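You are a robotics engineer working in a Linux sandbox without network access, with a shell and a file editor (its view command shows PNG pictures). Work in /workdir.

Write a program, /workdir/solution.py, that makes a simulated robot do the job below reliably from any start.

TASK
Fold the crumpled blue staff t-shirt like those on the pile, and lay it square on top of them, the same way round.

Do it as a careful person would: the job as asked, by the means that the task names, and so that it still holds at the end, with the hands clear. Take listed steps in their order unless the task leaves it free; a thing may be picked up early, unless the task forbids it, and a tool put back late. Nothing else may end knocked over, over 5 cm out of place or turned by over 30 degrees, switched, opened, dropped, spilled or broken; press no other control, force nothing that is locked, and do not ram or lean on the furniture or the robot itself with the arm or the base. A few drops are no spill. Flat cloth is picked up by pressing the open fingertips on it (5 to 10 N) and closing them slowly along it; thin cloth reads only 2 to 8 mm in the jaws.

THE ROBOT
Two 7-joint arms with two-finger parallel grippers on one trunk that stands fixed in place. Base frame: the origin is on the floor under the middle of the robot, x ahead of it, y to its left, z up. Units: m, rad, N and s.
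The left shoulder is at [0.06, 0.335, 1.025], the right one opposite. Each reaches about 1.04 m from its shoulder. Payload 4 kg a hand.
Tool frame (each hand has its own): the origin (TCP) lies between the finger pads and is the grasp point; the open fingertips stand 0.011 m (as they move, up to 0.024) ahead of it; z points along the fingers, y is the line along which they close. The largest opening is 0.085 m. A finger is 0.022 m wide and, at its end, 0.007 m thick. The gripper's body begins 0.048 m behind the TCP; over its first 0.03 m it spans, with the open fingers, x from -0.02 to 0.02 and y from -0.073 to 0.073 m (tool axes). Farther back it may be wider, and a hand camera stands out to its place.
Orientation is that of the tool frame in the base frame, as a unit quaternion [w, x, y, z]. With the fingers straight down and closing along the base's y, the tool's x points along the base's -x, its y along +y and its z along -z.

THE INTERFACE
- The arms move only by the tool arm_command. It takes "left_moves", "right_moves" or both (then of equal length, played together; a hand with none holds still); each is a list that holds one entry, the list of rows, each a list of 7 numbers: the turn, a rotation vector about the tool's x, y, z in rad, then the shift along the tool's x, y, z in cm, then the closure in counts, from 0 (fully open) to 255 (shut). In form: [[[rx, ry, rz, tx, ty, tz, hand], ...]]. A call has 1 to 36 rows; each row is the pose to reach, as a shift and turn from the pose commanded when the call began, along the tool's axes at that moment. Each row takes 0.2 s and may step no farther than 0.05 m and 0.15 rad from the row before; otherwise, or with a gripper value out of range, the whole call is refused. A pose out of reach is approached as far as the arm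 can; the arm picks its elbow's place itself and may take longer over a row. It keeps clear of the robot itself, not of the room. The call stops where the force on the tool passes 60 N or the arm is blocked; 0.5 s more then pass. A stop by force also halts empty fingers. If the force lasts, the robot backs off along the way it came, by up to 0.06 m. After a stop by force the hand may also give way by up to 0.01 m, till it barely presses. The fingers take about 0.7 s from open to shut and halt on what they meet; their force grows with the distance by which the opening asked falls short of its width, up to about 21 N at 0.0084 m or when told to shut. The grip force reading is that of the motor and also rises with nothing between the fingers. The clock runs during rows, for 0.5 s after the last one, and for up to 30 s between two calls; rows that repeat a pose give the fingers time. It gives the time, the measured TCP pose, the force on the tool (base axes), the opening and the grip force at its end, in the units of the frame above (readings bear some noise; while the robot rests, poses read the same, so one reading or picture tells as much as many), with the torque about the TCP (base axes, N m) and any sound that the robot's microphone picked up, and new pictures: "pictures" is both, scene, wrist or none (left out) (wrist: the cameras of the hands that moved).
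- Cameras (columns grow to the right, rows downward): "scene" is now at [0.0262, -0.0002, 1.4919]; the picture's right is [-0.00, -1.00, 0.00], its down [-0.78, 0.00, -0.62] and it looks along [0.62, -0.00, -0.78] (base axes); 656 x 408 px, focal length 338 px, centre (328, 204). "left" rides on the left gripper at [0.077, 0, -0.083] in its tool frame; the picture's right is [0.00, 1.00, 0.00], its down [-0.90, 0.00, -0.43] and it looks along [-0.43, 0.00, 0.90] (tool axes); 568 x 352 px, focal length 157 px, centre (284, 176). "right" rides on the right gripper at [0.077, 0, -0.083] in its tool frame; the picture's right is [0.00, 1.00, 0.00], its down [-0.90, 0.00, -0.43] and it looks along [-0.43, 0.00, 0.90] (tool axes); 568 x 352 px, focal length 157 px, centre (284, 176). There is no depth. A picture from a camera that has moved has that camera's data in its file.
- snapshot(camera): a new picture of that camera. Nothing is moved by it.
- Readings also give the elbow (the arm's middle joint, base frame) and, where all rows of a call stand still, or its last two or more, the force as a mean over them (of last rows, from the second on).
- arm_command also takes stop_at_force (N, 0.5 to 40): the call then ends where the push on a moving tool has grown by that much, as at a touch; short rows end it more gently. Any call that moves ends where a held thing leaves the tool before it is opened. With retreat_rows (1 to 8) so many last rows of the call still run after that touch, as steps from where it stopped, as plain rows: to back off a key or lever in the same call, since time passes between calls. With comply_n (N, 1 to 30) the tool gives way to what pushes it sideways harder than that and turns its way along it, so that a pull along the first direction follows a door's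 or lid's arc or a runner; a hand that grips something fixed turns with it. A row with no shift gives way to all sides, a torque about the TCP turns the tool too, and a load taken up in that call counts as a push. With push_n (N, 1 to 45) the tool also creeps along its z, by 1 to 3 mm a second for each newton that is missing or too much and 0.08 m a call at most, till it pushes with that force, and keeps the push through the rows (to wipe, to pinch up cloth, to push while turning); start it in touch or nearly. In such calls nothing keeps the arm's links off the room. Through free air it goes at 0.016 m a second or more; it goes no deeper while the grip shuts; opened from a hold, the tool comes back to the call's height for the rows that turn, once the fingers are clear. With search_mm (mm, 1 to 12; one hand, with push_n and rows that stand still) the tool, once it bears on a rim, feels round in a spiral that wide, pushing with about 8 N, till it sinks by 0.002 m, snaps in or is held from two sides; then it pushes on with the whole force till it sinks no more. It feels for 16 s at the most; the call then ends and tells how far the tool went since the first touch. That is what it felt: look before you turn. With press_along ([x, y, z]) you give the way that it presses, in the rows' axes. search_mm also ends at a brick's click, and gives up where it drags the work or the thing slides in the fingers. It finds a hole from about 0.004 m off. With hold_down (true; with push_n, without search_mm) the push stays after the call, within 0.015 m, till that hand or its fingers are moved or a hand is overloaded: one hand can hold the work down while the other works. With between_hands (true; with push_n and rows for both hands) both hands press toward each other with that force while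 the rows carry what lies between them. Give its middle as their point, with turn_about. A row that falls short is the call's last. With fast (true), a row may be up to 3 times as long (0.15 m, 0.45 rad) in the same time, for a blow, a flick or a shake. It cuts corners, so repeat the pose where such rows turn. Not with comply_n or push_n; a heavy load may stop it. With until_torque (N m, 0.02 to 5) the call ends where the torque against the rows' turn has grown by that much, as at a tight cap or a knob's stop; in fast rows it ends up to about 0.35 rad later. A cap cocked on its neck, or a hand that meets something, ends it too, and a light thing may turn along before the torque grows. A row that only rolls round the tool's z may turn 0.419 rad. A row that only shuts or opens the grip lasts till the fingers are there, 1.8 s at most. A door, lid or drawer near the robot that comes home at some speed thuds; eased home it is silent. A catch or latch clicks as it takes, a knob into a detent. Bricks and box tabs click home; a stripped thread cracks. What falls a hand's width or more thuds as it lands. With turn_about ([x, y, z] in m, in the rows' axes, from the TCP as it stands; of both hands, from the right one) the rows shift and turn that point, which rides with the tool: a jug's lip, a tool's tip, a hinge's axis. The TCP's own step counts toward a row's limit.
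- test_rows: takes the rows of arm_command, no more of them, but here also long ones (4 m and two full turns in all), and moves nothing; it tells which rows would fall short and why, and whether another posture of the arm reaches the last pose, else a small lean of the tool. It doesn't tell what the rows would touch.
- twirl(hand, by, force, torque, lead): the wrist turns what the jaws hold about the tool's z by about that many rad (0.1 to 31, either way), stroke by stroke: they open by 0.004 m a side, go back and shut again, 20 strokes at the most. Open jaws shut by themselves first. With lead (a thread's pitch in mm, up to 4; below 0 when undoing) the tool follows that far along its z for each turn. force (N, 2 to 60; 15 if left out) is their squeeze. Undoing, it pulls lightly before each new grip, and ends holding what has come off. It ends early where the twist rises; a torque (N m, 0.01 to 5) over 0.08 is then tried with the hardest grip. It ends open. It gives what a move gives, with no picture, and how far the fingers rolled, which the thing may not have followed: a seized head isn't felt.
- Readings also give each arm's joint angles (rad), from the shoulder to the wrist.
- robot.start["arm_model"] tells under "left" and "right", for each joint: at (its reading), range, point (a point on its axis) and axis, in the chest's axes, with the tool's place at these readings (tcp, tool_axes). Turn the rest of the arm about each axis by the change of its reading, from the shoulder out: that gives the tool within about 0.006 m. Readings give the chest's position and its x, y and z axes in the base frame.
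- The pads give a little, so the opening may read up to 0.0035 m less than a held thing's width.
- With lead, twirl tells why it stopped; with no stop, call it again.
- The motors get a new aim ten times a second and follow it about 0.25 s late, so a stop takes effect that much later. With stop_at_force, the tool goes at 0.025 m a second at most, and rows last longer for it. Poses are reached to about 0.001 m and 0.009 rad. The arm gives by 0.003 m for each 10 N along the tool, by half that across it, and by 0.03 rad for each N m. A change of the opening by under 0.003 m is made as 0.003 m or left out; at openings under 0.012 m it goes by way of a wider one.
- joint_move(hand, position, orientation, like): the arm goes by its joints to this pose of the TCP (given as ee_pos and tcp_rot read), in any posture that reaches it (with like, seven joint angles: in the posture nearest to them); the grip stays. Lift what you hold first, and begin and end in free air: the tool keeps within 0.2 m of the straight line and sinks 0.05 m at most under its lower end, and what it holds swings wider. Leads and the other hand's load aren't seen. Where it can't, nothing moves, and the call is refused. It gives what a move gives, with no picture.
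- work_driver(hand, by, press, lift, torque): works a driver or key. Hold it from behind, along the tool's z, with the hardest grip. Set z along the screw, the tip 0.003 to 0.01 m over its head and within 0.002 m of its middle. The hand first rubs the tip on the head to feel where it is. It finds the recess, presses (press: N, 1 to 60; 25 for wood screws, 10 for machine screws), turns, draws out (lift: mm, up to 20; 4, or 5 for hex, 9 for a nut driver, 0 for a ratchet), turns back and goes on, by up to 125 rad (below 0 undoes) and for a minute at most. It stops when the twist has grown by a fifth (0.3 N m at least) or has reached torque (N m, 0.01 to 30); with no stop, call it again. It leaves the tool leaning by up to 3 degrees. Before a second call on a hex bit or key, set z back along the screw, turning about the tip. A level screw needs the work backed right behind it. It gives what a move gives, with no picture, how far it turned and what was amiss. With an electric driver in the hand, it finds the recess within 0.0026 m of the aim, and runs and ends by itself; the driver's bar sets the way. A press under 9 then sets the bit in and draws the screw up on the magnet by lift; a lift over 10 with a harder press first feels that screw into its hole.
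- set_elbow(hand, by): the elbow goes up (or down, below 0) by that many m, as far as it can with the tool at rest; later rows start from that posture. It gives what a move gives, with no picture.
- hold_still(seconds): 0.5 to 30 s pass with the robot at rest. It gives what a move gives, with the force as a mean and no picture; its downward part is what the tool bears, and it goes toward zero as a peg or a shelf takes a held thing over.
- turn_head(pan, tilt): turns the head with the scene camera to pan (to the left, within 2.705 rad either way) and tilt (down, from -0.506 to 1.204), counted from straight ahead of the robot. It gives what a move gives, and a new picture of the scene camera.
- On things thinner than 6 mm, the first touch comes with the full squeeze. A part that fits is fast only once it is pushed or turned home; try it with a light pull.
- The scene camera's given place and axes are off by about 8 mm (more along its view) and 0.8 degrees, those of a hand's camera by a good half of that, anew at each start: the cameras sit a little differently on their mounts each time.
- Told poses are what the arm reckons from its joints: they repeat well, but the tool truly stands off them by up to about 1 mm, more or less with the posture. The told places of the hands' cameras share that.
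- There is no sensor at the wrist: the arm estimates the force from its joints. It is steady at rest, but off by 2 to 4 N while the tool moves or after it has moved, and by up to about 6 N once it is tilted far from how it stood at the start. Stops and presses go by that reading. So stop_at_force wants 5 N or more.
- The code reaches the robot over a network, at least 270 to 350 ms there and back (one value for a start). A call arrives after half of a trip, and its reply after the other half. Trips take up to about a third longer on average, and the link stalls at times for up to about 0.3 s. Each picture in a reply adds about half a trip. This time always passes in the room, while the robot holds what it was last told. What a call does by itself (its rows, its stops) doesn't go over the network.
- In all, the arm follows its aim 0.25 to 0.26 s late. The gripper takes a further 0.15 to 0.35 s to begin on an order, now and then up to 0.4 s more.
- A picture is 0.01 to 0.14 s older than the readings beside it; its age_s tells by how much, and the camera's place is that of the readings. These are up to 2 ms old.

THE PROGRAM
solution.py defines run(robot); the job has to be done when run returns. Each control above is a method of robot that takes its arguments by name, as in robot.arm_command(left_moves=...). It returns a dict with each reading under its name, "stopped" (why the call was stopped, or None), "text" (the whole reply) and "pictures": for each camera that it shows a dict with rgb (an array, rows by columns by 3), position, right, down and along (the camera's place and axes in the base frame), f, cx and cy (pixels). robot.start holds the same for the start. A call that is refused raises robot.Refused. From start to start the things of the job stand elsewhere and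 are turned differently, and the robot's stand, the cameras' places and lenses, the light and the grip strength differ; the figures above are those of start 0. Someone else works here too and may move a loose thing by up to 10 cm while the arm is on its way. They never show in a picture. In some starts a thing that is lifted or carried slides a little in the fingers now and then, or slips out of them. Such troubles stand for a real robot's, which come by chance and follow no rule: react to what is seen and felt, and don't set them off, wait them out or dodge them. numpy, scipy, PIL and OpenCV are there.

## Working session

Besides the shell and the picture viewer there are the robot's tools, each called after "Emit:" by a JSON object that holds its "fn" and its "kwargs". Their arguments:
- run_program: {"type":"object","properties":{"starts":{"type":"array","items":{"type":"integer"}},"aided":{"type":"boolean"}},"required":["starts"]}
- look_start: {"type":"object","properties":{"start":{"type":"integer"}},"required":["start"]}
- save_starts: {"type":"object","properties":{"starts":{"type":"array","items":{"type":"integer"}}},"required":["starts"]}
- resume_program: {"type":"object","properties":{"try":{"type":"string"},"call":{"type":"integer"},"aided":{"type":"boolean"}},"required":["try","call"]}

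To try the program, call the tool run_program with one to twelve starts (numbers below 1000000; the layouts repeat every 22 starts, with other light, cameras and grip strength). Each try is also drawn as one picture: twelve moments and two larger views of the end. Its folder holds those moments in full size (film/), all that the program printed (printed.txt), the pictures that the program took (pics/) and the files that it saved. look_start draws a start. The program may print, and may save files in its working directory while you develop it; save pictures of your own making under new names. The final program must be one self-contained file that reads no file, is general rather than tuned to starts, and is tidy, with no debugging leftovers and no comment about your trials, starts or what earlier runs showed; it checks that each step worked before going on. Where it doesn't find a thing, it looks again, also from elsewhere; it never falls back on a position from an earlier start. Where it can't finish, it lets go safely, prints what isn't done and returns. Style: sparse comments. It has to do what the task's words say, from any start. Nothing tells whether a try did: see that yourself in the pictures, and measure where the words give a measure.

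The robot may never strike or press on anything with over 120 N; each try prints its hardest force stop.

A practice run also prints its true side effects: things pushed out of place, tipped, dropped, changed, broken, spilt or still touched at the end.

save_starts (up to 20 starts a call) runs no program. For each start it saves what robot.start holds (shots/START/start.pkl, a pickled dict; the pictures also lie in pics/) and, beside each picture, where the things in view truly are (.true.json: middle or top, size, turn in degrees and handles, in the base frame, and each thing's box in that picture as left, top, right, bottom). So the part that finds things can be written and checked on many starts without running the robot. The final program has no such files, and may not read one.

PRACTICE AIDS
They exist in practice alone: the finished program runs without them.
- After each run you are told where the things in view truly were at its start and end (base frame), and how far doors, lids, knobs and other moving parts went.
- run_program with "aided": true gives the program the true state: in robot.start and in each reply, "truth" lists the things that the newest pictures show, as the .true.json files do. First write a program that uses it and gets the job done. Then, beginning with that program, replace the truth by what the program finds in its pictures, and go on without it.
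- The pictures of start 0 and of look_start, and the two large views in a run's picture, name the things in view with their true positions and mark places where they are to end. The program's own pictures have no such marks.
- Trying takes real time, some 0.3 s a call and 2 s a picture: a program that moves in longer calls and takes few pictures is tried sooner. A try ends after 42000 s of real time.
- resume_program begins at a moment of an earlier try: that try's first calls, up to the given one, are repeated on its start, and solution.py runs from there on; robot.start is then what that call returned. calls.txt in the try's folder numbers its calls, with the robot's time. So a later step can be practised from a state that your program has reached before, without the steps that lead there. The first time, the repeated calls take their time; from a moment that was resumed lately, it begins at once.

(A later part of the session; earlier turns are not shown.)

View /workdir/pics/t.png

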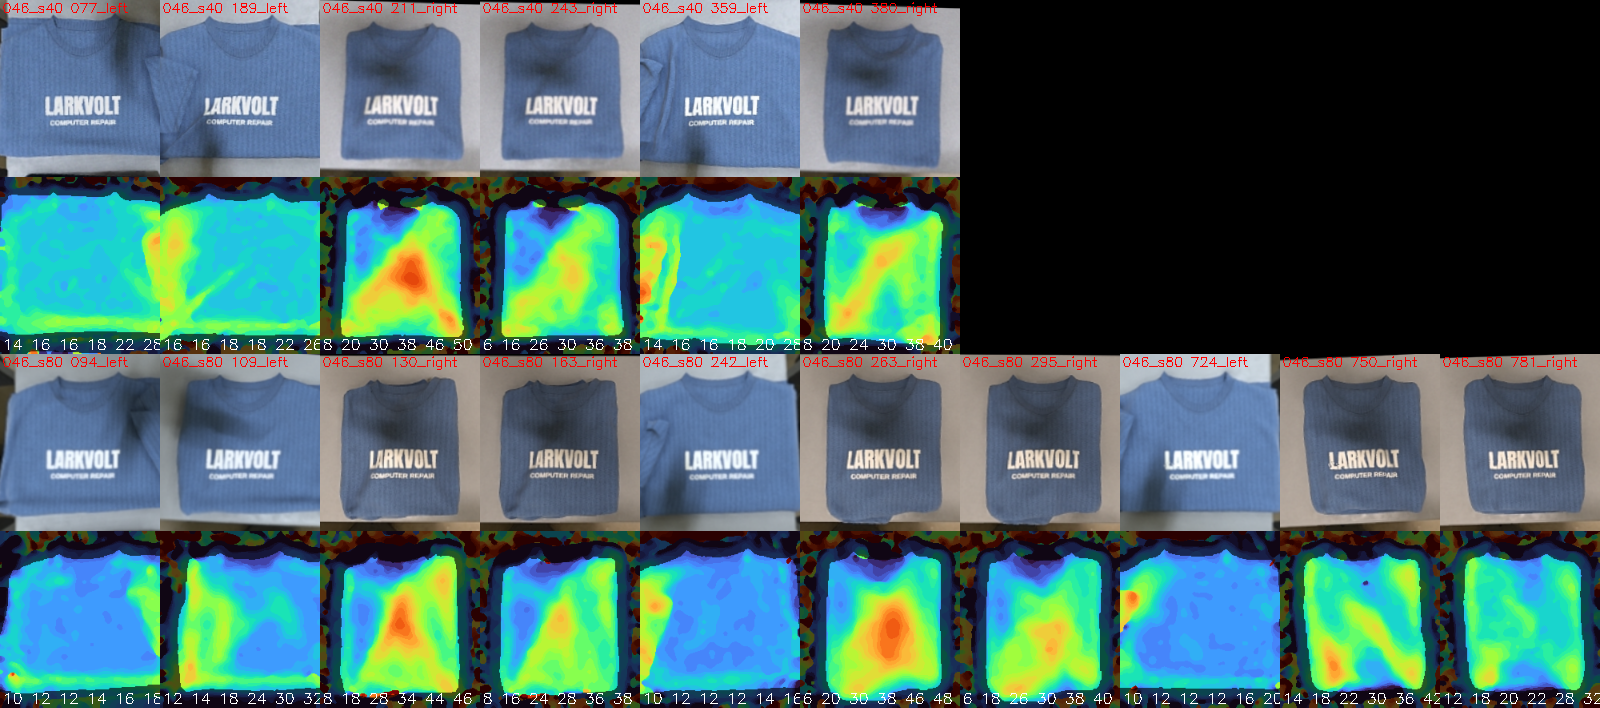

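```bash
cd /workdir; wc -l src/p*.py solution.py; cat src/p4_job.py
```

```text
    40 src/p0_head.py
   183 src/p1_view.py
   120 src/p2_shapes.py
   169 src/p3_rig.py
   654 src/p4_job.py
  1166 solution.py
  2332 total


# ---------------------------------------------------------------- seeing the workplace

PANS = (-0.05, -0.4, 0.3)


class Mishap(Exception):
    """A step went wrong, so that the shirt has to be spread anew."""


class Slip(Mishap):
    """The cloth left the fingers, or a carry was stopped."""


class Moved(Exception):
    """Something no longer lies where it was seen."""


class Watcher(Rig):
    """Knows the table and the pile, and looks at the shirt."""

    def look(self, first=None):
        """Takes the hands out of sight, after the given legs, and reads a new picture."""
        for _ in range(3):
            first = first or {h: [dict(z=max(self.at[h][2], self.table + 0.14))] for h in HANDS}
            if not self.move({h: first[h] + [self.parking(h)] for h in HANDS}, "scene"):
                for h in filter(self.drifted, HANDS):
                    self.unwind(h)
                return self.see(self.picture("scene"))
            first = None
        raise Mishap("the arms are held up")

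    def see(self, picture):
        self.view = View("scene", picture, self.mounts["scene"])
        self.top = self.view.top(self.table + 0.005)
        self.cloth, self.white, self.bare = segment(self.top)

    def search(self, find, what):
        """What find gives for the present picture, else for pictures with the head turned."""
        found = find()
        for pan in PANS[1:] + PANS[:1] if found is None else ():
            self.see(self.robot.turn_head(pan=pan, tilt=0.9)["pictures"]["scene"])
            found = find()
            if found is not None:
                break
        if found is None:
            raise Mishap(what + " is not to be seen")
        return found

    def differs(self, picture):
        """Whether a picture, in which the arms may hide things, shows cloth where the clear one has none."""
        cloth = segment(View("scene", picture, self.mounts["scene"]).top(self.table + 0.005))[0]
        return area(grown(cloth & WORKPLACE & self.bare & ~grown(self.cloth, 0.01), -0.003)) > 0.001

    def survey(self):
        """Matches the cameras to each other and finds the table and the pile."""
        for h in HANDS:
            self.unwind(h)
        for aside in (0, 0.08, -0.08, 0):
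            before, views = self.robot.turn_head(pan=PANS[0], tilt=0.9)["pictures"]["scene"], []
            for yaw in (0, PI):
                self.move({h: [dict(xy=(x, y + aside), z=1.04, yaw=SIDE[h] * yaw, grip=0)]
                           for h, (x, y) in zip(HANDS, ((0.64, 0.16), (0.66, -0.42)))}, "wrist")
                views += [View(h, self.picture(h)) for h in HANDS]
            self.move({h: [dict(self.parking(h), yaw=SIDE[h] * PI / 2)] for h in HANDS}, "scene")
            views.append(View("scene", self.picture("scene")))
            found = adjust(views, common_height(views[-1], views[1]))
            if found:
                spots, self.mounts = found
                self.table = np.percentile(spots[:, 2], 10) - 0.003
                self.see(views[-1].picture)
                if not self.differs(before):
                    break
        else:
            raise Mishap("the cameras show no shirts at rest")
        self.feel_table()
        self.see(views[-1].picture)
        self.find_edges(View("left", views[0].picture, self.mounts["left"]))
        self.print_z = self.table + 0.035
        self.find_pile()
        on_print = (abs(self.pile.local(spots[:, :2]) + [PILE_PRINT_DROP, 0]) < [0.05, 0.1]).all(1)
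        if on_print.sum() >= 4:
            self.print_z = np.median(spots[on_print, 2])
        self.pile_top = self.table + 0.039

    def feel_table(self):
        room = np.minimum(ndi.distance_transform_edt(self.bare & WORKPLACE) * CELL, 0.06)
        spot = MAP.reshape(-1, 2)[np.argmax(room - 0.1 * np.linalg.norm(MAP - (0.68, 0.35), axis=2))]
        self.move({"left": [dict(xy=spot, z=self.table + 0.12, grip=SHUT), dict(z=self.table + 0.035, pace=0.03)]})
        if self.move({"left": [dict(z=self.table - 0.03, pace=0.005)]}, stop_at_force=6):
            self.table = self.measured("left")[0][2] - 0.007

    def find_edges(self, above):
        """The table's near and left edges. Its near face, which the head sees, is hidden from above."""
        table = largest(grown(grown(self.bare | self.cloth, 0.01), -0.01))
        cloth, _, bare = segment(above.top(self.table))
        middle = table & (abs(MAP[..., 0] - 0.78) < 0.15)
        self.left_edge = np.median(np.where(middle, MAP[..., 1], -1).max(1)[middle.any(1)])
        middle = largest(table & grown(grown(bare | cloth, 0.01), -0.01)) & (abs(MAP[..., 1] - 0.15) < 0.25)
        self.near_edge = np.median(np.where(middle, MAP[..., 0], 2).min(0)[middle.any(0)])

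    @staticmethod
    def marks(view, z):
        top = view.top(z)
        cloth, white, _ = segment(top)
        return prints(top, white & WORKPLACE) or prints(top, segment(top, 0.03)[1] & WORKPLACE), cloth

    def find_pile(self):
        def find():
            marks, cloth = self.marks(self.view, self.print_z)
            piles = [m.shifted([PILE_PRINT_DROP, 0]) for m in marks]
            beside = [sample(cloth, p.at(rim(box(FOLDED + 0.1))[0])).mean() for p in piles]
            return piles[np.argmin(beside)] if piles and min(beside) < 0.35 else None
        self.pile = self.search(find, "the pile")

    def check_pile(self):
        """Finds the pile anew if it no longer fills its place; the shirt may hide its print."""
        if sample(self.cloth, self.pile.at(rim(box(FOLDED - 0.04))[0])).mean() < 0.95:
            self.find_pile()

    def pile_cover(self):
        """What the pile hides in the top view."""
        foot, eye = self.pile.at(box(FOLDED + 0.02)), self.view.position
        top = eye[:2] + (foot - eye[:2]) * (eye[2] - self.table) / (eye[2] - self.pile_top)
        return filled(cv2.convexHull(np.vstack([foot, top]).astype(np.float32))[:, 0])

    def shirt(self):
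        def find():
            mask = largest(self.cloth & WORKPLACE & ~self.pile_cover())
            return mask if area(mask) > 0.01 else None
        return self.search(find, "the shirt")

    def mark(self, z, near):
        """The shirt's print and the cloth's mask, seen from straight above, where the folds' height does not skew them."""
        h, spot = HANDS[int(near[1] < 0)], np.array(near)
        for aside in ((0.07, 0), (-0.07, 0.08), (0, -0.16), (0, 0)):
            self.move({h: [dict(xy=spot - (0.056, 0), z=z + 0.28, yaw=SIDE[h] * PI, lean=(0.2, 0), grip=0), {}]}, "wrist")
            self.above = View(h, self.picture(h), self.mounts[h])
            marks, cloth = self.marks(self.above, z)
            mark = min(marks, key=lambda m: np.linalg.norm(m.origin - near), default=None)
            if mark is None or np.linalg.norm(mark.origin - near) > 0.16:
                spot = spot + aside
            elif np.linalg.norm(mark.origin - spot) > 0.05:
                spot = mark.origin
            else:
                return mark.shifted([0, 0.004]), cloth
        raise Mishap("the shirt's print is not to be seen")

    def heights(self, mark, base, across):
        """Takes more pictures round the one from above; gives spots in a band along the shirt, and their heights."""
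        h, views = self.above.name, [self.above]
        middle = self.at[h][:2] + 0.03 * mark.axes[0]
        for aside in ((0.02, 0.075), (0.085, -0.02), (-0.035, -0.06)):
            self.move({h: [dict(xy=middle + aside), {}]}, "wrist")
            views.append(View(h, self.picture(h), self.mounts[h]))
        spots = mark.at(np.moveaxis(np.mgrid[-0.11:0.17:0.002, across[0]:across[1]:0.002], 0, -1))
        return spots, relief(views, spots, base + np.arange(0, 0.07, 0.002)) - base

    def check_smooth(self, mark, base, across, limit):
        """Limits the height of the band, but for its end on the cross fold's bulge."""
        height = np.percentile(self.heights(mark, base, across)[1][10:], 98)
        if height > limit:
            raise Mishap(f"the shirt has wrinkles, {height:.3f} m high")

    def on_table(self, spot):
        clear = (abs(self.pile.local(spot)) > FOLDED / 2 + 0.048).any()
        return clear and spot[0] > self.near_edge + 0.022 and spot[1] < self.left_edge - 0.022


# ---------------------------------------------------------------- handling cloth

# Pinches: closure to begin with, push (N) and rows to close in. Only slow fingers take a second layer along.
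LIGHT, FIRM, DEEP = (130, 6, 2), (105, 8, 2), (80, 10, 8)
HELD, ONE_LAYER, TWO_LAYERS, TWO_TAUT = 0.001, 0.0022, 0.0059, 0.0052
DUCK = 0.65


class Handler(Watcher):
    """Pinches, lifts and lays cloth. A line is a pose whose x runs from the right hand to the left one."""

    def grab(self, spots, yaws, z, pinch, doubled=None):
        """Pinches the cloth at height z; the hand named as doubled has to get two layers."""
        opening, push, rows = pinch
        ducks = [h for h, (x, y) in spots.items() if any(p[0] - x > 0.15 and abs(p[1] - y) < 0.22 for p in spots.values())]
        leans = {h: level_lean(h, np.r_[spots[h], z + 0.01], yaws[h], DUCK * (h in ducks)) for h in spots}
        if any(lean is None for lean in leans.values()):
            raise Mishap("the cloth is out of reach")
        self.move({h: [dict(xy=spots[h], z=z + 0.1, yaw=yaws[h], lean=leans[h], grip=opening)] for h in spots}, "scene")
        if self.differs(self.picture("scene")):
            raise Moved
        if any(np.linalg.norm(self.measured(h)[0][:2] - spots[h]) > 0.02 for h in spots):
            raise Mishap("the cloth is out of reach")
        hands = list(spots)
        for again in range(4 if doubled else 3):
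            self.move({h: [dict(z=z + 0.009 + 0.008 * np.linalg.norm(leans[h]), pace=0.03)] for h in hands})
            self.press(hands, SHUT, push + again, rows)
            hands = [h for h in hands if self.gap(h) < (TWO_LAYERS if h == doubled else ONE_LAYER)]
            if not hands:
                return
            if doubled in hands:
                self.press([doubled], opening, 6)
            inward = {h: 0.007 * (h == doubled) * unit(sum(spots.values()) - 2 * spots[h]) for h in hands}
            self.move({h: [dict(by=(0, 0, 0.004), grip=opening),
                           dict(z=z + 0.04, grip=opening - 20 * (again + 1) * (h != doubled)),
                           dict(by=(*inward[h], 0))] for h in hands})
        raise Mishap("the cloth could not be pinched")

    def press(self, hands, closure, push, rows=2):
        """Slides the fingertips along the cloth: closing gathers a pleat, and opening spreads it again."""
        for n in (rows, max(rows // 2, 2), 2):
            down = unit(sum(-self.aim[h][1][2] for h in hands))
            if not self.move({h: [dict(grip=closure, rows=n)] for h in hands}, push_n=push, press_along=down.tolist()):
                return
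            for h in hands:
                self.at[h][4] = self.closure(h)

    def holds(self, h):
        return self.at[h][4] == SHUT and self.gap(h) > HELD

    def carry(self, ways):
        why = self.move(ways)
        if why or not all(map(self.holds, ways)):
            raise Slip(why or "the shirt slipped from the fingers")

    def check_doubled(self, h):
        if self.gap(h) < TWO_TAUT:
            raise Slip("the lower layer slipped from the fingers")

    def line(self):
        """The line between the hands, and half their spacing."""
        left, right = (self.at[h][:2] for h in HANDS)
        return Pose((left + right) / 2, bearing(left - right)), np.linalg.norm(left - right) / 2

    def lift(self, goal, y, z, leans=()):
        """Raises the cloth and turns it, till the hands are at the goal line's y."""
        (now, half), z0 = self.line(), self.at["left"][2] + 0.025
        turn, end = wrapped(goal.angle - now.angle), goal.at([0, y])
        ways = {h: [dict(by=(0, 0, 0.025))] for h in HANDS}
        for h in HANDS:
            lean = self.at[h][5:]
            for f in (1 / 3, 2 / 3, 1):
                line = Pose(now.origin + f * (end - now.origin), now.angle + f * turn)
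                ways[h].append(dict(xy=line.at([SIDE[h] * (half + 0.005 * f), 0]), z=z0 + f * (z - z0),
                                    yaw=self.at[h][3] + f * turn, lean=lean + f * (np.array(dict(leans).get(h, 0)) - lean)))
        self.carry(ways)

    def stretch(self, most):
        along = np.r_[self.line()[0].axes[0], 0]
        self.move({h: [dict(by=SIDE[h] * most * along, pace=0.005)] for h in HANDS}, stop_at_force=5)
        if not all(map(self.holds, HANDS)):
            raise Slip("the shirt slipped from the fingers")

    def lay(self, goal, path, leans=()):
        """Draws the hanging cloth through points (y, z) of the goal line, lets go and looks."""
        half = self.line()[1] - 0.002
        ways = {h: [dict(xy=goal.at([SIDE[h] * half, y]), z=z) for y, z in path] for h in HANDS}
        self.carry({h: way[:-2] + [dict(way[-2], lean=dict(leans).get(h, (0, 0)))] for h, way in ways.items()})
        self.carry({h: [dict(way[-1], pace=0.03)] for h, way in ways.items()})
        onward = np.sign(path[-1][0] - path[-2][0])
        self.look({h: [dict(grip=130), dict(by=np.r_[[0.01 * SIDE[h], 0.025 * onward] @ goal.axes, 0.012]),
                       dict(by=(-0.025, 0, 0.045) if h in dict(leans) else (0, 0, 0.08))] for h in HANDS})

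    def free_span(self):
        """The stretch of table left of the pile."""
        return self.pile.at(box(FOLDED))[:, 1].max(), self.left_edge

    def drag_out(self, h):
        """Lays what one hand holds out in a row across the table."""
        right, left = self.free_span()
        start, end = (right + 0.18, left - 0.1) if h == "left" else (min(left - 0.14, 0.3), right + 0.16)
        x = self.near_edge + 0.17
        self.move({h: [dict(by=(0, 0, 0.03)), dict(xy=(x, start), z=self.table + 0.74, yaw=SIDE[h] * PI, lean=(0, 0)),
                       dict(xy=(x, end), z=self.table + 0.05)]})
        self.move({h: [dict(grip=60), dict(by=(0, 0.03 * SIDE[h], 0.02)), dict(by=(0, 0, 0.1))]})

    def slide_pile(self, goal):
        """Pushes the pile sideways to a pose by its lower edge, with the open fingertips."""
        way = np.sign(self.pile.local(goal.origin)[1])
        toward, lean = way * goal.axes[1], 0.3 if way < 0 else 0.05
        touch, end = (p.at([0, -way * (FOLDED[1] / 2 + 0.012 - 0.025 * lean)]) for p in (self.pile, goal))
        self.move({"right": [dict(xy=touch - 0.045 * toward, z=self.pile_top + 0.08, yaw=goal.angle - PI / 2, grip=0,
                                  lean=lean * toward)]}, "scene")
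        if self.differs(self.picture("scene")):
            raise Moved
        self.move({"right": [dict(z=self.table + 0.025, pace=0.025)]})
        if not self.move({"right": [dict(z=self.table - 0.001, pace=0.01)]}):
< truncated lines 296-384 >
        start, end = far * (2 * width - HALF_BODY - 0.03), far * (HALF_BODY + 0.015)
        self.move({h: [dict(xy=pose.at([d, start]), z=z + 0.06, yaw=SIDE[h] * PI, grip=0, lean=(0.6, 0)),
                       dict(z=z, pace=0.02), dict(xy=pose.at([d, end]), pace=0.015)] for h, d in downs.items()})
        self.look({h: [dict(by=(0.01, 0, 0.03)), dict(by=(-0.05, 0, 0.07))] for h in HANDS})
        return True

    def lying_flat(self, pose, mask):
        """The pose as collar and print have it, if the shirt's body lies flat, print up and across the table."""
        edge, model = Edge(mask), rim(SHIRT)
        x, y = model[0].T
        collar, hem = part(model, (x > -0.1) & (abs(y) < 0.17)), part(model, (x < 0.005 - LENGTH) & (abs(y) < 0.18))
        pose = Pose(edge.snap(collar, pose).origin, pose.angle)
        body = filled(pose.at(box((LENGTH - 0.13, 0.37)) - [0.03 + LENGTH / 2, 0]))
        letters = self.white & filled(pose.at(box((0.13, 0.22)) - [PRINT_DROP, 0]))
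        fits = edge.matches(collar, pose, 0.016).mean() > 0.75 and edge.matches(hem, pose, 0.028).mean() > 0.85
        if area(letters) < 0.003 or not fits or mask[body].mean() < 0.985 or abs(np.cos(pose.angle)) > 0.35:
            return None
        return pose.shifted([0.6 * (pose.local(MAP[letters])[:, 0].mean() + PRINT_DROP), 0])

    def side_spots(self, pose, mask):
        """A shoulder and the hem's corner on the same side of a shirt that lies roughly open, with their yaws."""
        edge, model, choices, inner = Edge(mask), rim(SHIRT), [], grown(mask, -0.016)
        if edge.matches(model, pose, 0.016).mean() < 0.35:
            return None

        def spot(local, within=HALF_SPAN):
            near = part(model, (np.linalg.norm(model[0] - local, axis=1) < 0.17) & (abs(model[0][:, 1]) <= within))
            there = edge.snap(near, pose)
            p = nearest_in(inner, there.at(local))
            good = edge.matches(near, there).mean() > 0.55 and abs(wrapped(there.angle - pose.angle)) < 0.5
            return p if good and np.linalg.norm(p - there.at(local)) < 0.04 and self.on_table(p) else None

        for s in (1, -1):
            uppers = [(spot((-0.12, 0.25 * s)), 0.25), (spot((-0.092, 0.208 * s)), 0.1), (spot((-0.08, 0.175 * s), 0.2), 0)]
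            lowers = [(spot((0.017 - LENGTH, 0.21 * s)), 0.5), (spot((0.12 - LENGTH, 0.205 * s)), 0)]
            for (a, p), (b, q) in itertools.product(uppers, lowers):
                if a is not None and b is not None and np.linalg.norm(a - b) > 0.4:
                    choices.append((a, b, p + q - (a + b)[0]))
        return self.best_hold(choices)

    def free_corners(self, mask):
        """The corners on the table where no pinch has failed, the best first."""
        failed = [t[0] for t in self.tried if len(t) == 1]
        return sorted((c for c in corners(self.top, mask) if self.on_table(c[0])
                       and all(np.linalg.norm(c[0] - p) > 0.03 for p in failed)), key=lambda c: -c[1])

    def corner_spots(self, mask):
        """Two corners with most of the cloth to one side of them, else one, with their yaws."""
        found, cloth, choices = self.free_corners(mask), MAP[mask][::7], []
        for (a, p), (b, q) in itertools.combinations(found, 2):
            apart = np.linalg.norm(a - b)
            share = (Pose(a, bearing(b - a)).local(cloth)[:, 1] > 0).mean()
            repeat = any(len(t) == 2 and cKDTree(t).query([a, b])[0].max() < 0.1 for t in self.tried)
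            if apart > 0.22:
                flaws = 3 * min(share, 1 - share) + 2 * (a + b)[0] + 6 * max(0.32 - apart, 0) + 3 * repeat
                choices.append((a, b, p + q - flaws))
        return self.best_hold(choices) or self.single_hold([p for p, _ in found] + list(filter(self.on_table, cloth[::20])))

    def single_hold(self, spots):
        """The first of the spots that a hand can take, with its yaw."""
        for p in spots:
            h = HANDS[int(p[1] < 0.05)]
            yaw = self.pinch_yaw(h, p, SIDE[h] * PI / 2)
            if yaw is not None:
                return {h: p}, {h: yaw}
        raise Mishap("no part of the shirt is within reach")

    def can_pinch(self, h, spot, yaw):
        return level_lean(h, np.r_[spot, self.table + 0.01], yaw) is not None

    def pinch_yaw(self, h, spot, best):
        """The yaw nearest to the best one with which a hand can pinch at a spot."""
        yaws = [best + SIDE[h] * off for off in sorted(np.arange(0, 3.2, 0.2), key=lambda off: np.sin(off) + 0.03 * off)]
        return next((yaw for yaw in yaws if -0.3 < SIDE[h] * yaw < 5.2 and self.can_pinch(h, spot, yaw)), None)

    def best_hold(self, choices):
        """The best of the pairs (spot, spot, merit) that the hands can take without crossing."""
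        for a, b, _ in sorted(choices, key=lambda c: -c[2]):
            for spots in (dict(zip(HANDS, pair)) for pair in sorted([(a, b), (b, a)], key=lambda pair: -pair[0][1])):
                angle = bearing(spots["left"] - spots["right"])
                yaws = {h: self.pinch_yaw(h, spots[h], angle - PI * (h == "right")) for h in HANDS}
                if angle > 0 and None not in yaws.values():
                    return spots, yaws
        return None

    def cross_spots(self, pose):
        """Where the hands take the cross fold: the left one on the far side, short of the edge that was held."""
        line = Pose(pose.at([CROSS_FOLD - LENGTH, 0]), pose.angle - np.sign(pose.angle) * PI / 2)
        near = np.clip(line.origin[0] - self.near_edge - 0.03, CROSS_REACH[0] - 0.015, CROSS_REACH[0])
        yaws = {h: line.angle + SIDE[h] * PI for h in HANDS}
        for far in CROSS_REACH[1] - np.array([0, 0.01, 0.02]):
            spots = {"left": line.at([far, 0]), "right": line.at([-near, 0])}
            if all(self.on_table(p) and self.can_pinch(h, p, yaws[h]) for h, p in spots.items()):
                return spots, yaws
        return None

    def fold_across(self, pose):
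        """Tucks the hem's half under the collar's half; the near sleeve, hanging off the table, draws its side flat."""
        self.grab(*self.cross_spots(pose), self.table, FIRM)
        way, z = np.sign(pose.angle), self.table
        goal = Pose((self.near_edge - 0.012 + self.line()[1], 0.035 if way > 0 else 0.38), 0)
        self.lift(goal, way * 0.45, z + 0.385, {"left": (0, -0.3), "right": (0, 0.4)} if way > 0 else {})
        self.stretch(0.006)
        self.lay(goal, [(way * y, z + h) for y, h in ((0.45, 0.37), (0.33, 0.295), (0.05, 0.048), (0, 0.021))])
        self.expected = goal.at([0, way * 0.12])

    def fetch_pile(self):
        for _ in range(3):
            self.find_pile()
            home = self.home or Pose(self.pile.origin, self.pile.angle + np.clip(PILE_ANGLE - self.pile.angle, -0.1, 0.1))
            there = abs(self.pile.origin[1] - BOTH_REACH) < 0.02
            if not there:
                self.slide_pile(Pose((self.pile.origin[0], BOTH_REACH), home.angle))
            self.home = home
            if there:
                return
        raise Mishap("the pile would not slide")

    def side_holds(self):
        """How far above the print the hands take a side: by the cross fold, and short of the hem's end."""
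        hem = LENGTH - PRINT_DROP - 2 * self.fold_drop
        return FROM_FOLD - self.fold_drop, min(hem - FROM_HEM, PRINT_DROP - FROM_COLLAR)

    def take_side(self, mark, across, z, far_hand):
        """Pinches both layers of the cross-folded shirt on a line along it."""
        near_hand = HANDS[far_hand == "left"]
        spots = {h: mark.at([x, across]) for h, x in zip((near_hand, far_hand), self.side_holds())}
        self.grab(spots, {h: SIDE[h] * ((SIDE[h] * (mark.angle + PI)) % (2 * PI)) for h in HANDS}, z, DEEP, far_hand)

    def measure_fold(self):
        """The print of the cross-folded shirt; notes how far below it the fold lies."""
        mark, cloth = self.mark(self.table + 0.01, self.expected)
        depth = np.arange(0.05, 0.25, 0.001)
        inside = sample(cloth, mark.at(np.stack(np.meshgrid(-depth, np.linspace(-0.1, 0.1, 9)), -1))) > 0.5
        self.fold_drop = depth[0] + 0.001 * np.median(inside.cumprod(1).sum(1))
        if abs(PRINT_DROP + self.fold_drop - FOLDED[0]) > 0.025:
            raise Mishap("the cross fold is out of place")
        return mark

    def turn_collar_away(self):
        """Lifts the shirt by its left side, which smooths the right one, and lays it as the pile lies."""
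        mark = self.measure_fold()
        if mark.angle < 0:
            return
        self.check_smooth(mark, self.table, (0, 0.15), 0.027)
        self.take_side(mark, RIGHT_FOLD, self.table, "left")
        goal, z = Pose((self.near_edge + 0.065 + self.line()[1], 0.33), 0), self.table
        self.lift(goal, -0.47, z + 0.55, {"right": (0.3, 0.3)})
        self.check_doubled("left")
        self.lay(goal, [(-0.47, z + 0.52), (-0.055, z + 0.06), (0, z + 0.02)], {"right": (0.3, 0)})
        self.expected = goal.at([-0.02, -0.11])

    def over_pile(self, across):
        """The line above the pile on which the hands end, for a shirt that is to lie in its middle."""
        along = np.mean(self.side_holds()) - (PRINT_DROP - self.fold_drop) / 2
        return Pose(self.pile.at([along, across]), self.pile.angle + PI)

    def lay_on_pile(self):
        """Lifts the shirt by its right fold line and lays it on the pile, with the right side under it."""
        self.check_pile()
        mark = self.measure_fold()
        self.check_smooth(mark, self.table, (-0.15, -0.04), 0.031)
        self.take_side(mark, -RIGHT_FOLD, self.table, "right")
        goal, z = self.over_pile(GATHER - RIGHT_FOLD - OVERSHOOT), self.pile_top
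        self.lift(goal, -0.48, z + 0.48, {"left": (DUCK, -0.3)})
        self.check_doubled("right")
        self.lay(goal, [(-0.47, z + 0.45), (-0.055, z + 0.06), (0, z + 0.022)], {"left": (DUCK, -0.3)})
        self.expected = self.pile.at([-PILE_PRINT_DROP, -OVERSHOOT])

    def fold_left_side(self):
        """Tucks the left side under, and draws the shirt to the pile's middle in doing so."""
        mark, z = self.mark(self.pile_top + 0.015, self.expected)[0], self.pile_top
        across = min(LEFT_FOLD, FOLDED[1] / 2 - 0.027 - self.pile.local(mark.origin)[1])
        self.take_side(mark, across, z, "right")
        goal = self.over_pile(across - GATHER)
        self.lift(goal, 0.215, z + 0.245, {"left": (DUCK, -0.4)})
        self.lay(goal, [(0.215, z + 0.23), (0.165, z + 0.16), (0.05, z + 0.06), (0, z + 0.026)], {"left": (DUCK, 0)})

    def mark_on_pile(self):
        return self.mark(self.pile_top + 0.025, self.pile.at([-PILE_PRINT_DROP, 0]))

    def pat(self):
        """Presses the highest spots of the folded shirt down."""
        z = self.pile_top
        spots, heights = self.heights(self.mark_on_pile()[0], z, (-0.115, 0.115))
        heights = ndi.gaussian_filter(heights, 3)
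        for _ in range(9):
            if heights.max() < 0.027:
                return
            spot = spots.reshape(-1, 2)[heights.argmax()]
            self.move({"right": [dict(xy=spot, z=z + 0.07, grip=160, lean=(0, 0)), dict(z=z + 0.038)]})
            self.move({"right": [dict(z=z + 0.01, pace=0.005)]}, stop_at_force=7)
            self.move({"right": [dict(z=z + 0.07)]})
            heights[np.linalg.norm(spots - spot, axis=2) < 0.04] = 0

    def inspect(self):
        """Checks from above that the shirt lies square on the pile, which is followed by the shirt's print."""
        mark, cloth = self.mark_on_pile()
        if self.under is None:
            self.under = Pose(mark.local(self.pile.origin), self.pile.angle - mark.angle)
            self.check_smooth(mark, self.pile_top, (-0.11, 0.11), 0.037)
        self.pile = Pose(mark.at(self.under.origin), mark.angle + self.under.angle)
        off = self.under.origin - [(PRINT_DROP - self.fold_drop) / 2, 0]
        beyond = cloth & filled(self.pile.at(box(FOLDED + 0.12))) & ~filled(self.pile.at(box(FOLDED + 0.05)))
        if abs(off).max() > 0.024 or abs(self.under.angle) > 0.11 or area(beyond) > 0.0003:
            raise Mishap("the shirt does not lie square on the pile")

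    def return_pile(self, find):
        for _ in range(4):
            find()
            if self.home is None or abs(self.pile.local(self.home.origin)[1]) < 0.02:
                return
            self.slide_pile(self.home)
            self.pile = self.home
        raise Mishap("the pile would not slide back")

    def recover(self):
        """Puts down what is still held, clear of the pile."""
        keep = next((h for h in HANDS if self.holds(h)), None)
        self.move({h: [dict(grip=60), dict(z=max(self.at[h][2], self.pile_top + 0.1)), self.parking(h)]
                   for h in HANDS if h != keep})
        if keep:
            self.drag_out(keep)
        self.look()

    def uncover_pile(self):
        """Draws the shirt off the pile and out of the way of the hand that slides it."""
        self.tried = []
        for x, y in itertools.product((0.13, 0, -0.12), (0.09, -0.09)):
            mask = largest(self.cloth & WORKPLACE & ~grown(self.pile_cover(), 0.01))
            beside = area(mask) > 0.01
            if beside and not (mask & grown(self.pile_cover(), 0.05)).any():
                return
            loose = [p for p, _ in self.free_corners(mask)] if beside else []
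            self.try_grab(*self.single_hold(loose or [self.pile.at([x, y])]), self.table if loose else self.pile_top, FIRM)
            self.recover()
        raise Mishap("the shirt would not come off the pile")

    def start_over(self):
        self.recover()
        if self.home:
            self.insist(self.uncover_pile)
            self.insist(lambda: self.return_pile(self.find_pile))

    def fold(self):
        self.insist(lambda: self.fold_across(self.spread()))
        for step in (self.fetch_pile, self.turn_collar_away, self.lay_on_pile, self.fold_left_side, self.pat):
            self.insist(step)
        self.under = None
        self.insist(lambda: self.return_pile(self.inspect))
        self.look()

    def give_up(self):
        """Lets go of the shirt and puts the pile back as well as may be."""
        self.recover()
        self.insist(lambda: self.return_pile(self.check_pile))


def run(robot):
    job, trouble = Job(robot), (Mishap, robot.Refused, ValueError)
    try:
        job.survey()
    except trouble as why:
        print("Not done: the shirt is untouched, as", why)
        return
    for attempt in range(ATTEMPTS):
        try:
            job.start_over() if attempt else job.look()
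            job.fold()
            print("Done: the shirt lies folded on the pile.")
            return
        except trouble as why:
            print(f"Attempt {attempt + 1} failed:", why)
    print("Not done: the shirt does not lie neatly folded on the pile.")
    try:
        job.give_up()
    except trouble as why:
        print("Nor is the pile surely back in its place:", why)
```

```bash
cd /workdir; cat src/p0_head.py src/p2_shapes.py
```

```text
"""Spreads the crumpled t-shirt, folds it like those on the pile and lays it on top of them.

Every fold is a tuck: two hands pinch the fold line, lift till the flap hangs and lay the shirt back over it, so
the print stays up. The side folds are made on the pile, which is slid into both hands' reach and back for that.
"""
import itertools

import cv2
import numpy as np
from scipy import ndimage as ndi
from scipy.optimize import least_squares
from scipy.spatial import cKDTree
from scipy.spatial.transform import Rotation as Rot

PI = np.pi


def unit(v):
    v = np.asarray(v, float)
    return v / (np.linalg.norm(v) + 1e-12)


def heading(angle):
    return np.array([np.cos(angle), np.sin(angle)])


def bearing(v):
    return np.arctan2(v[1], v[0])


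def wrapped(angle):
    return (angle + PI) % (2 * PI) - PI


def rotvec(v):
    return Rot.from_rotvec(v).as_matrix()


def turn_between(a, b):
    return Rot.from_matrix(a.T @ b).as_rotvec()


# ---------------------------------------------------------------- shapes

# The shirt's frame: origin between the collar's peaks, x toward the collar, y to the left of that.
LENGTH, HALF_BODY, HALF_SPAN = 0.68, 0.237, 0.365
HALF_SHIRT = np.array([(-LENGTH, 0), (-LENGTH, -0.234), (-0.27, -0.243), (-0.28, -0.3), (-0.16, -HALF_SPAN),
                       (-0.06, -0.205), (0, -0.078), (-0.018, -0.04), (-0.02, 0)])
SHIRT = np.vstack([HALF_SHIRT, HALF_SHIRT[-2:0:-1] * [1, -1]])
PRINT_DROP = 0.224
FOLDED = np.array([0.36, 0.28])
PILE_PRINT_DROP = 0.048
PRINT_SKEW = 0.015


class Pose:
    """A frame on the table."""

    def __init__(self, origin, angle):
        self.origin, self.angle = np.asarray(origin, float), wrapped(angle)
        self.axes = np.array([heading(angle), heading(angle + PI / 2)])

    def at(self, local):
        return self.origin + np.asarray(local, float) @ self.axes

    def local(self, xy):
        return (np.asarray(xy, float) - self.origin) @ self.axes.T

    def shifted(self, local):
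        return Pose(self.at(local), self.angle)


def box(size):
    return np.array([(-1, -1), (1, -1), (1, 1), (-1, 1)]) * np.asarray(size) / 2


def rim(polygon, step=0.005):
    """Evenly spaced points round a polygon, counterclockwise, and their outward normals."""
    polygon = np.asarray(polygon, float)
    if cv2.contourArea(polygon.astype(np.float32), oriented=True) < 0:
        polygon = polygon[::-1]
    closed = np.vstack([polygon, polygon[:1]])
    way = np.r_[0, np.cumsum(np.linalg.norm(np.diff(closed, axis=0), axis=1))]
    points = np.c_[tuple(np.interp(np.arange(0, way[-1] - step / 2, step), way, c) for c in closed.T)]
    along = np.roll(points, -2, 0) - np.roll(points, 2, 0)
    return points, along[:, ::-1] * [1, -1] / (np.linalg.norm(along, axis=1, keepdims=True) + 1e-9)


class Edge:
    """The outline of a mask, to which model outlines are fitted."""

    def __init__(self, mask):
        self.points, self.normals = rim(outline(mask), CELL)
        self.tree = cKDTree(np.c_[self.points, 0.015 * self.normals])

    def nearest(self, model, pose):
        return self.tree.query(np.c_[pose.at(model[0]), 0.015 * model[1] @ pose.axes])

    def matches(self, model, pose, within=0.012):
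        return self.nearest(model, pose)[0] < within

    def snap(self, model, pose, scales=(0.06, 0.04, 0.03, 0.02, 0.015, 0.01, 0.01, 0.007, 0.007)):
        for scale in scales:
            miss, k = self.nearest(model, pose)
            points, n = pose.at(model[0]), self.normals[k]
            middle = points.mean(0)
            arm = points - middle
            J = np.c_[n, arm[:, 0] * n[:, 1] - arm[:, 1] * n[:, 0]]
            weighted = J.T / (1 + (miss / scale) ** 2) ** 2
            gaps = ((self.points[k] - points) * n).sum(1)
            step = np.linalg.solve(weighted @ J + np.diag([0.3, 0.3, 0.01]), weighted @ gaps)
            pose = Pose(Pose(middle + step[:2], step[2]).at(pose.origin - middle), pose.angle + step[2])
        return pose


def part(model, chosen):
    return model[0][chosen], model[1][chosen]


def prints(top, white):
    """The whole prints in a top view, as poses with x toward the collar."""
    labels, n = ndi.label(grown(white, 0.012))
    found = []
    for k in range(1, n + 1):
        patch, red = labels == k, top[..., 0]
        if area(patch) < 0.008:
            continue
        ground = np.median(red[patch & ~grown(white, 0.005)])
        weight = np.clip(red[patch] - ground - 0.15 * (np.percentile(red[patch], 95) - ground), 0, None)
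        middle = np.average(MAP[patch], 0, weight)
        spread, axes = np.linalg.eigh(np.cov(MAP[patch].T, aweights=weight))
        up = axes[:, 0] * -np.sign(weight @ ((MAP[patch] - middle) @ axes[:, 0]) ** 3)
        if 0.041 < spread[1] ** 0.5 < 0.062 and 0.012 < spread[0] ** 0.5 < 0.028:
            found.append(Pose(middle, bearing(up) - PRINT_SKEW))
    return found


def fit_shirt(mask):
    """The pose at which most of the spread shirt's outline lies on the mask's."""
    edge, model, middle = Edge(mask), rim(SHIRT, 0.012), MAP[mask].mean(0)
    tries = [Pose(middle, a).shifted([0.31 + dx, dy]) for a in np.arange(0, 2 * PI, PI / 8)
             for dx, dy in ((0, 0), (0.05, 0), (-0.05, 0), (0, 0.06), (0, -0.06))]
    return max((edge.snap(model, p) for p in tries), key=lambda p: np.exp(-(edge.nearest(model, p)[0] / 0.012) ** 2).sum())


def corners(top, mask):
    """Spots just inside the corners of the cloth, each with a merit that is high for sharp and smooth ones."""
    points = rim(outline(mask), CELL)[0]
    ahead, behind = np.roll(points, -12, 0) - points, np.roll(points, 12, 0) - points
    opening = np.angle((behind @ [1, 1j]) / (ahead @ [1, 1j])) % (2 * PI)
    shade = np.log(top[..., 2] + 10)
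    creases = abs(ndi.gaussian_filter(shade, 1.2) - ndi.gaussian_filter(shade, 3))
    inner, found = grown(mask, -0.012), []
    for k in np.flatnonzero((opening == ndi.minimum_filter1d(opening, 25, mode="wrap")) & (opening < 2.4)):
        inward = unit(ahead[k] + behind[k])
        spot = points[k] + inward * min(0.019 / np.sin(opening[k] / 2), 0.04)
        near = inner & (np.linalg.norm(MAP - spot, axis=2) < 0.035)
        if near.sum() > 20:
            found.append((spot, -max(opening[k] - 1.7, 0) - min(20 * creases[near].mean(), 1.0)))
    return found
```

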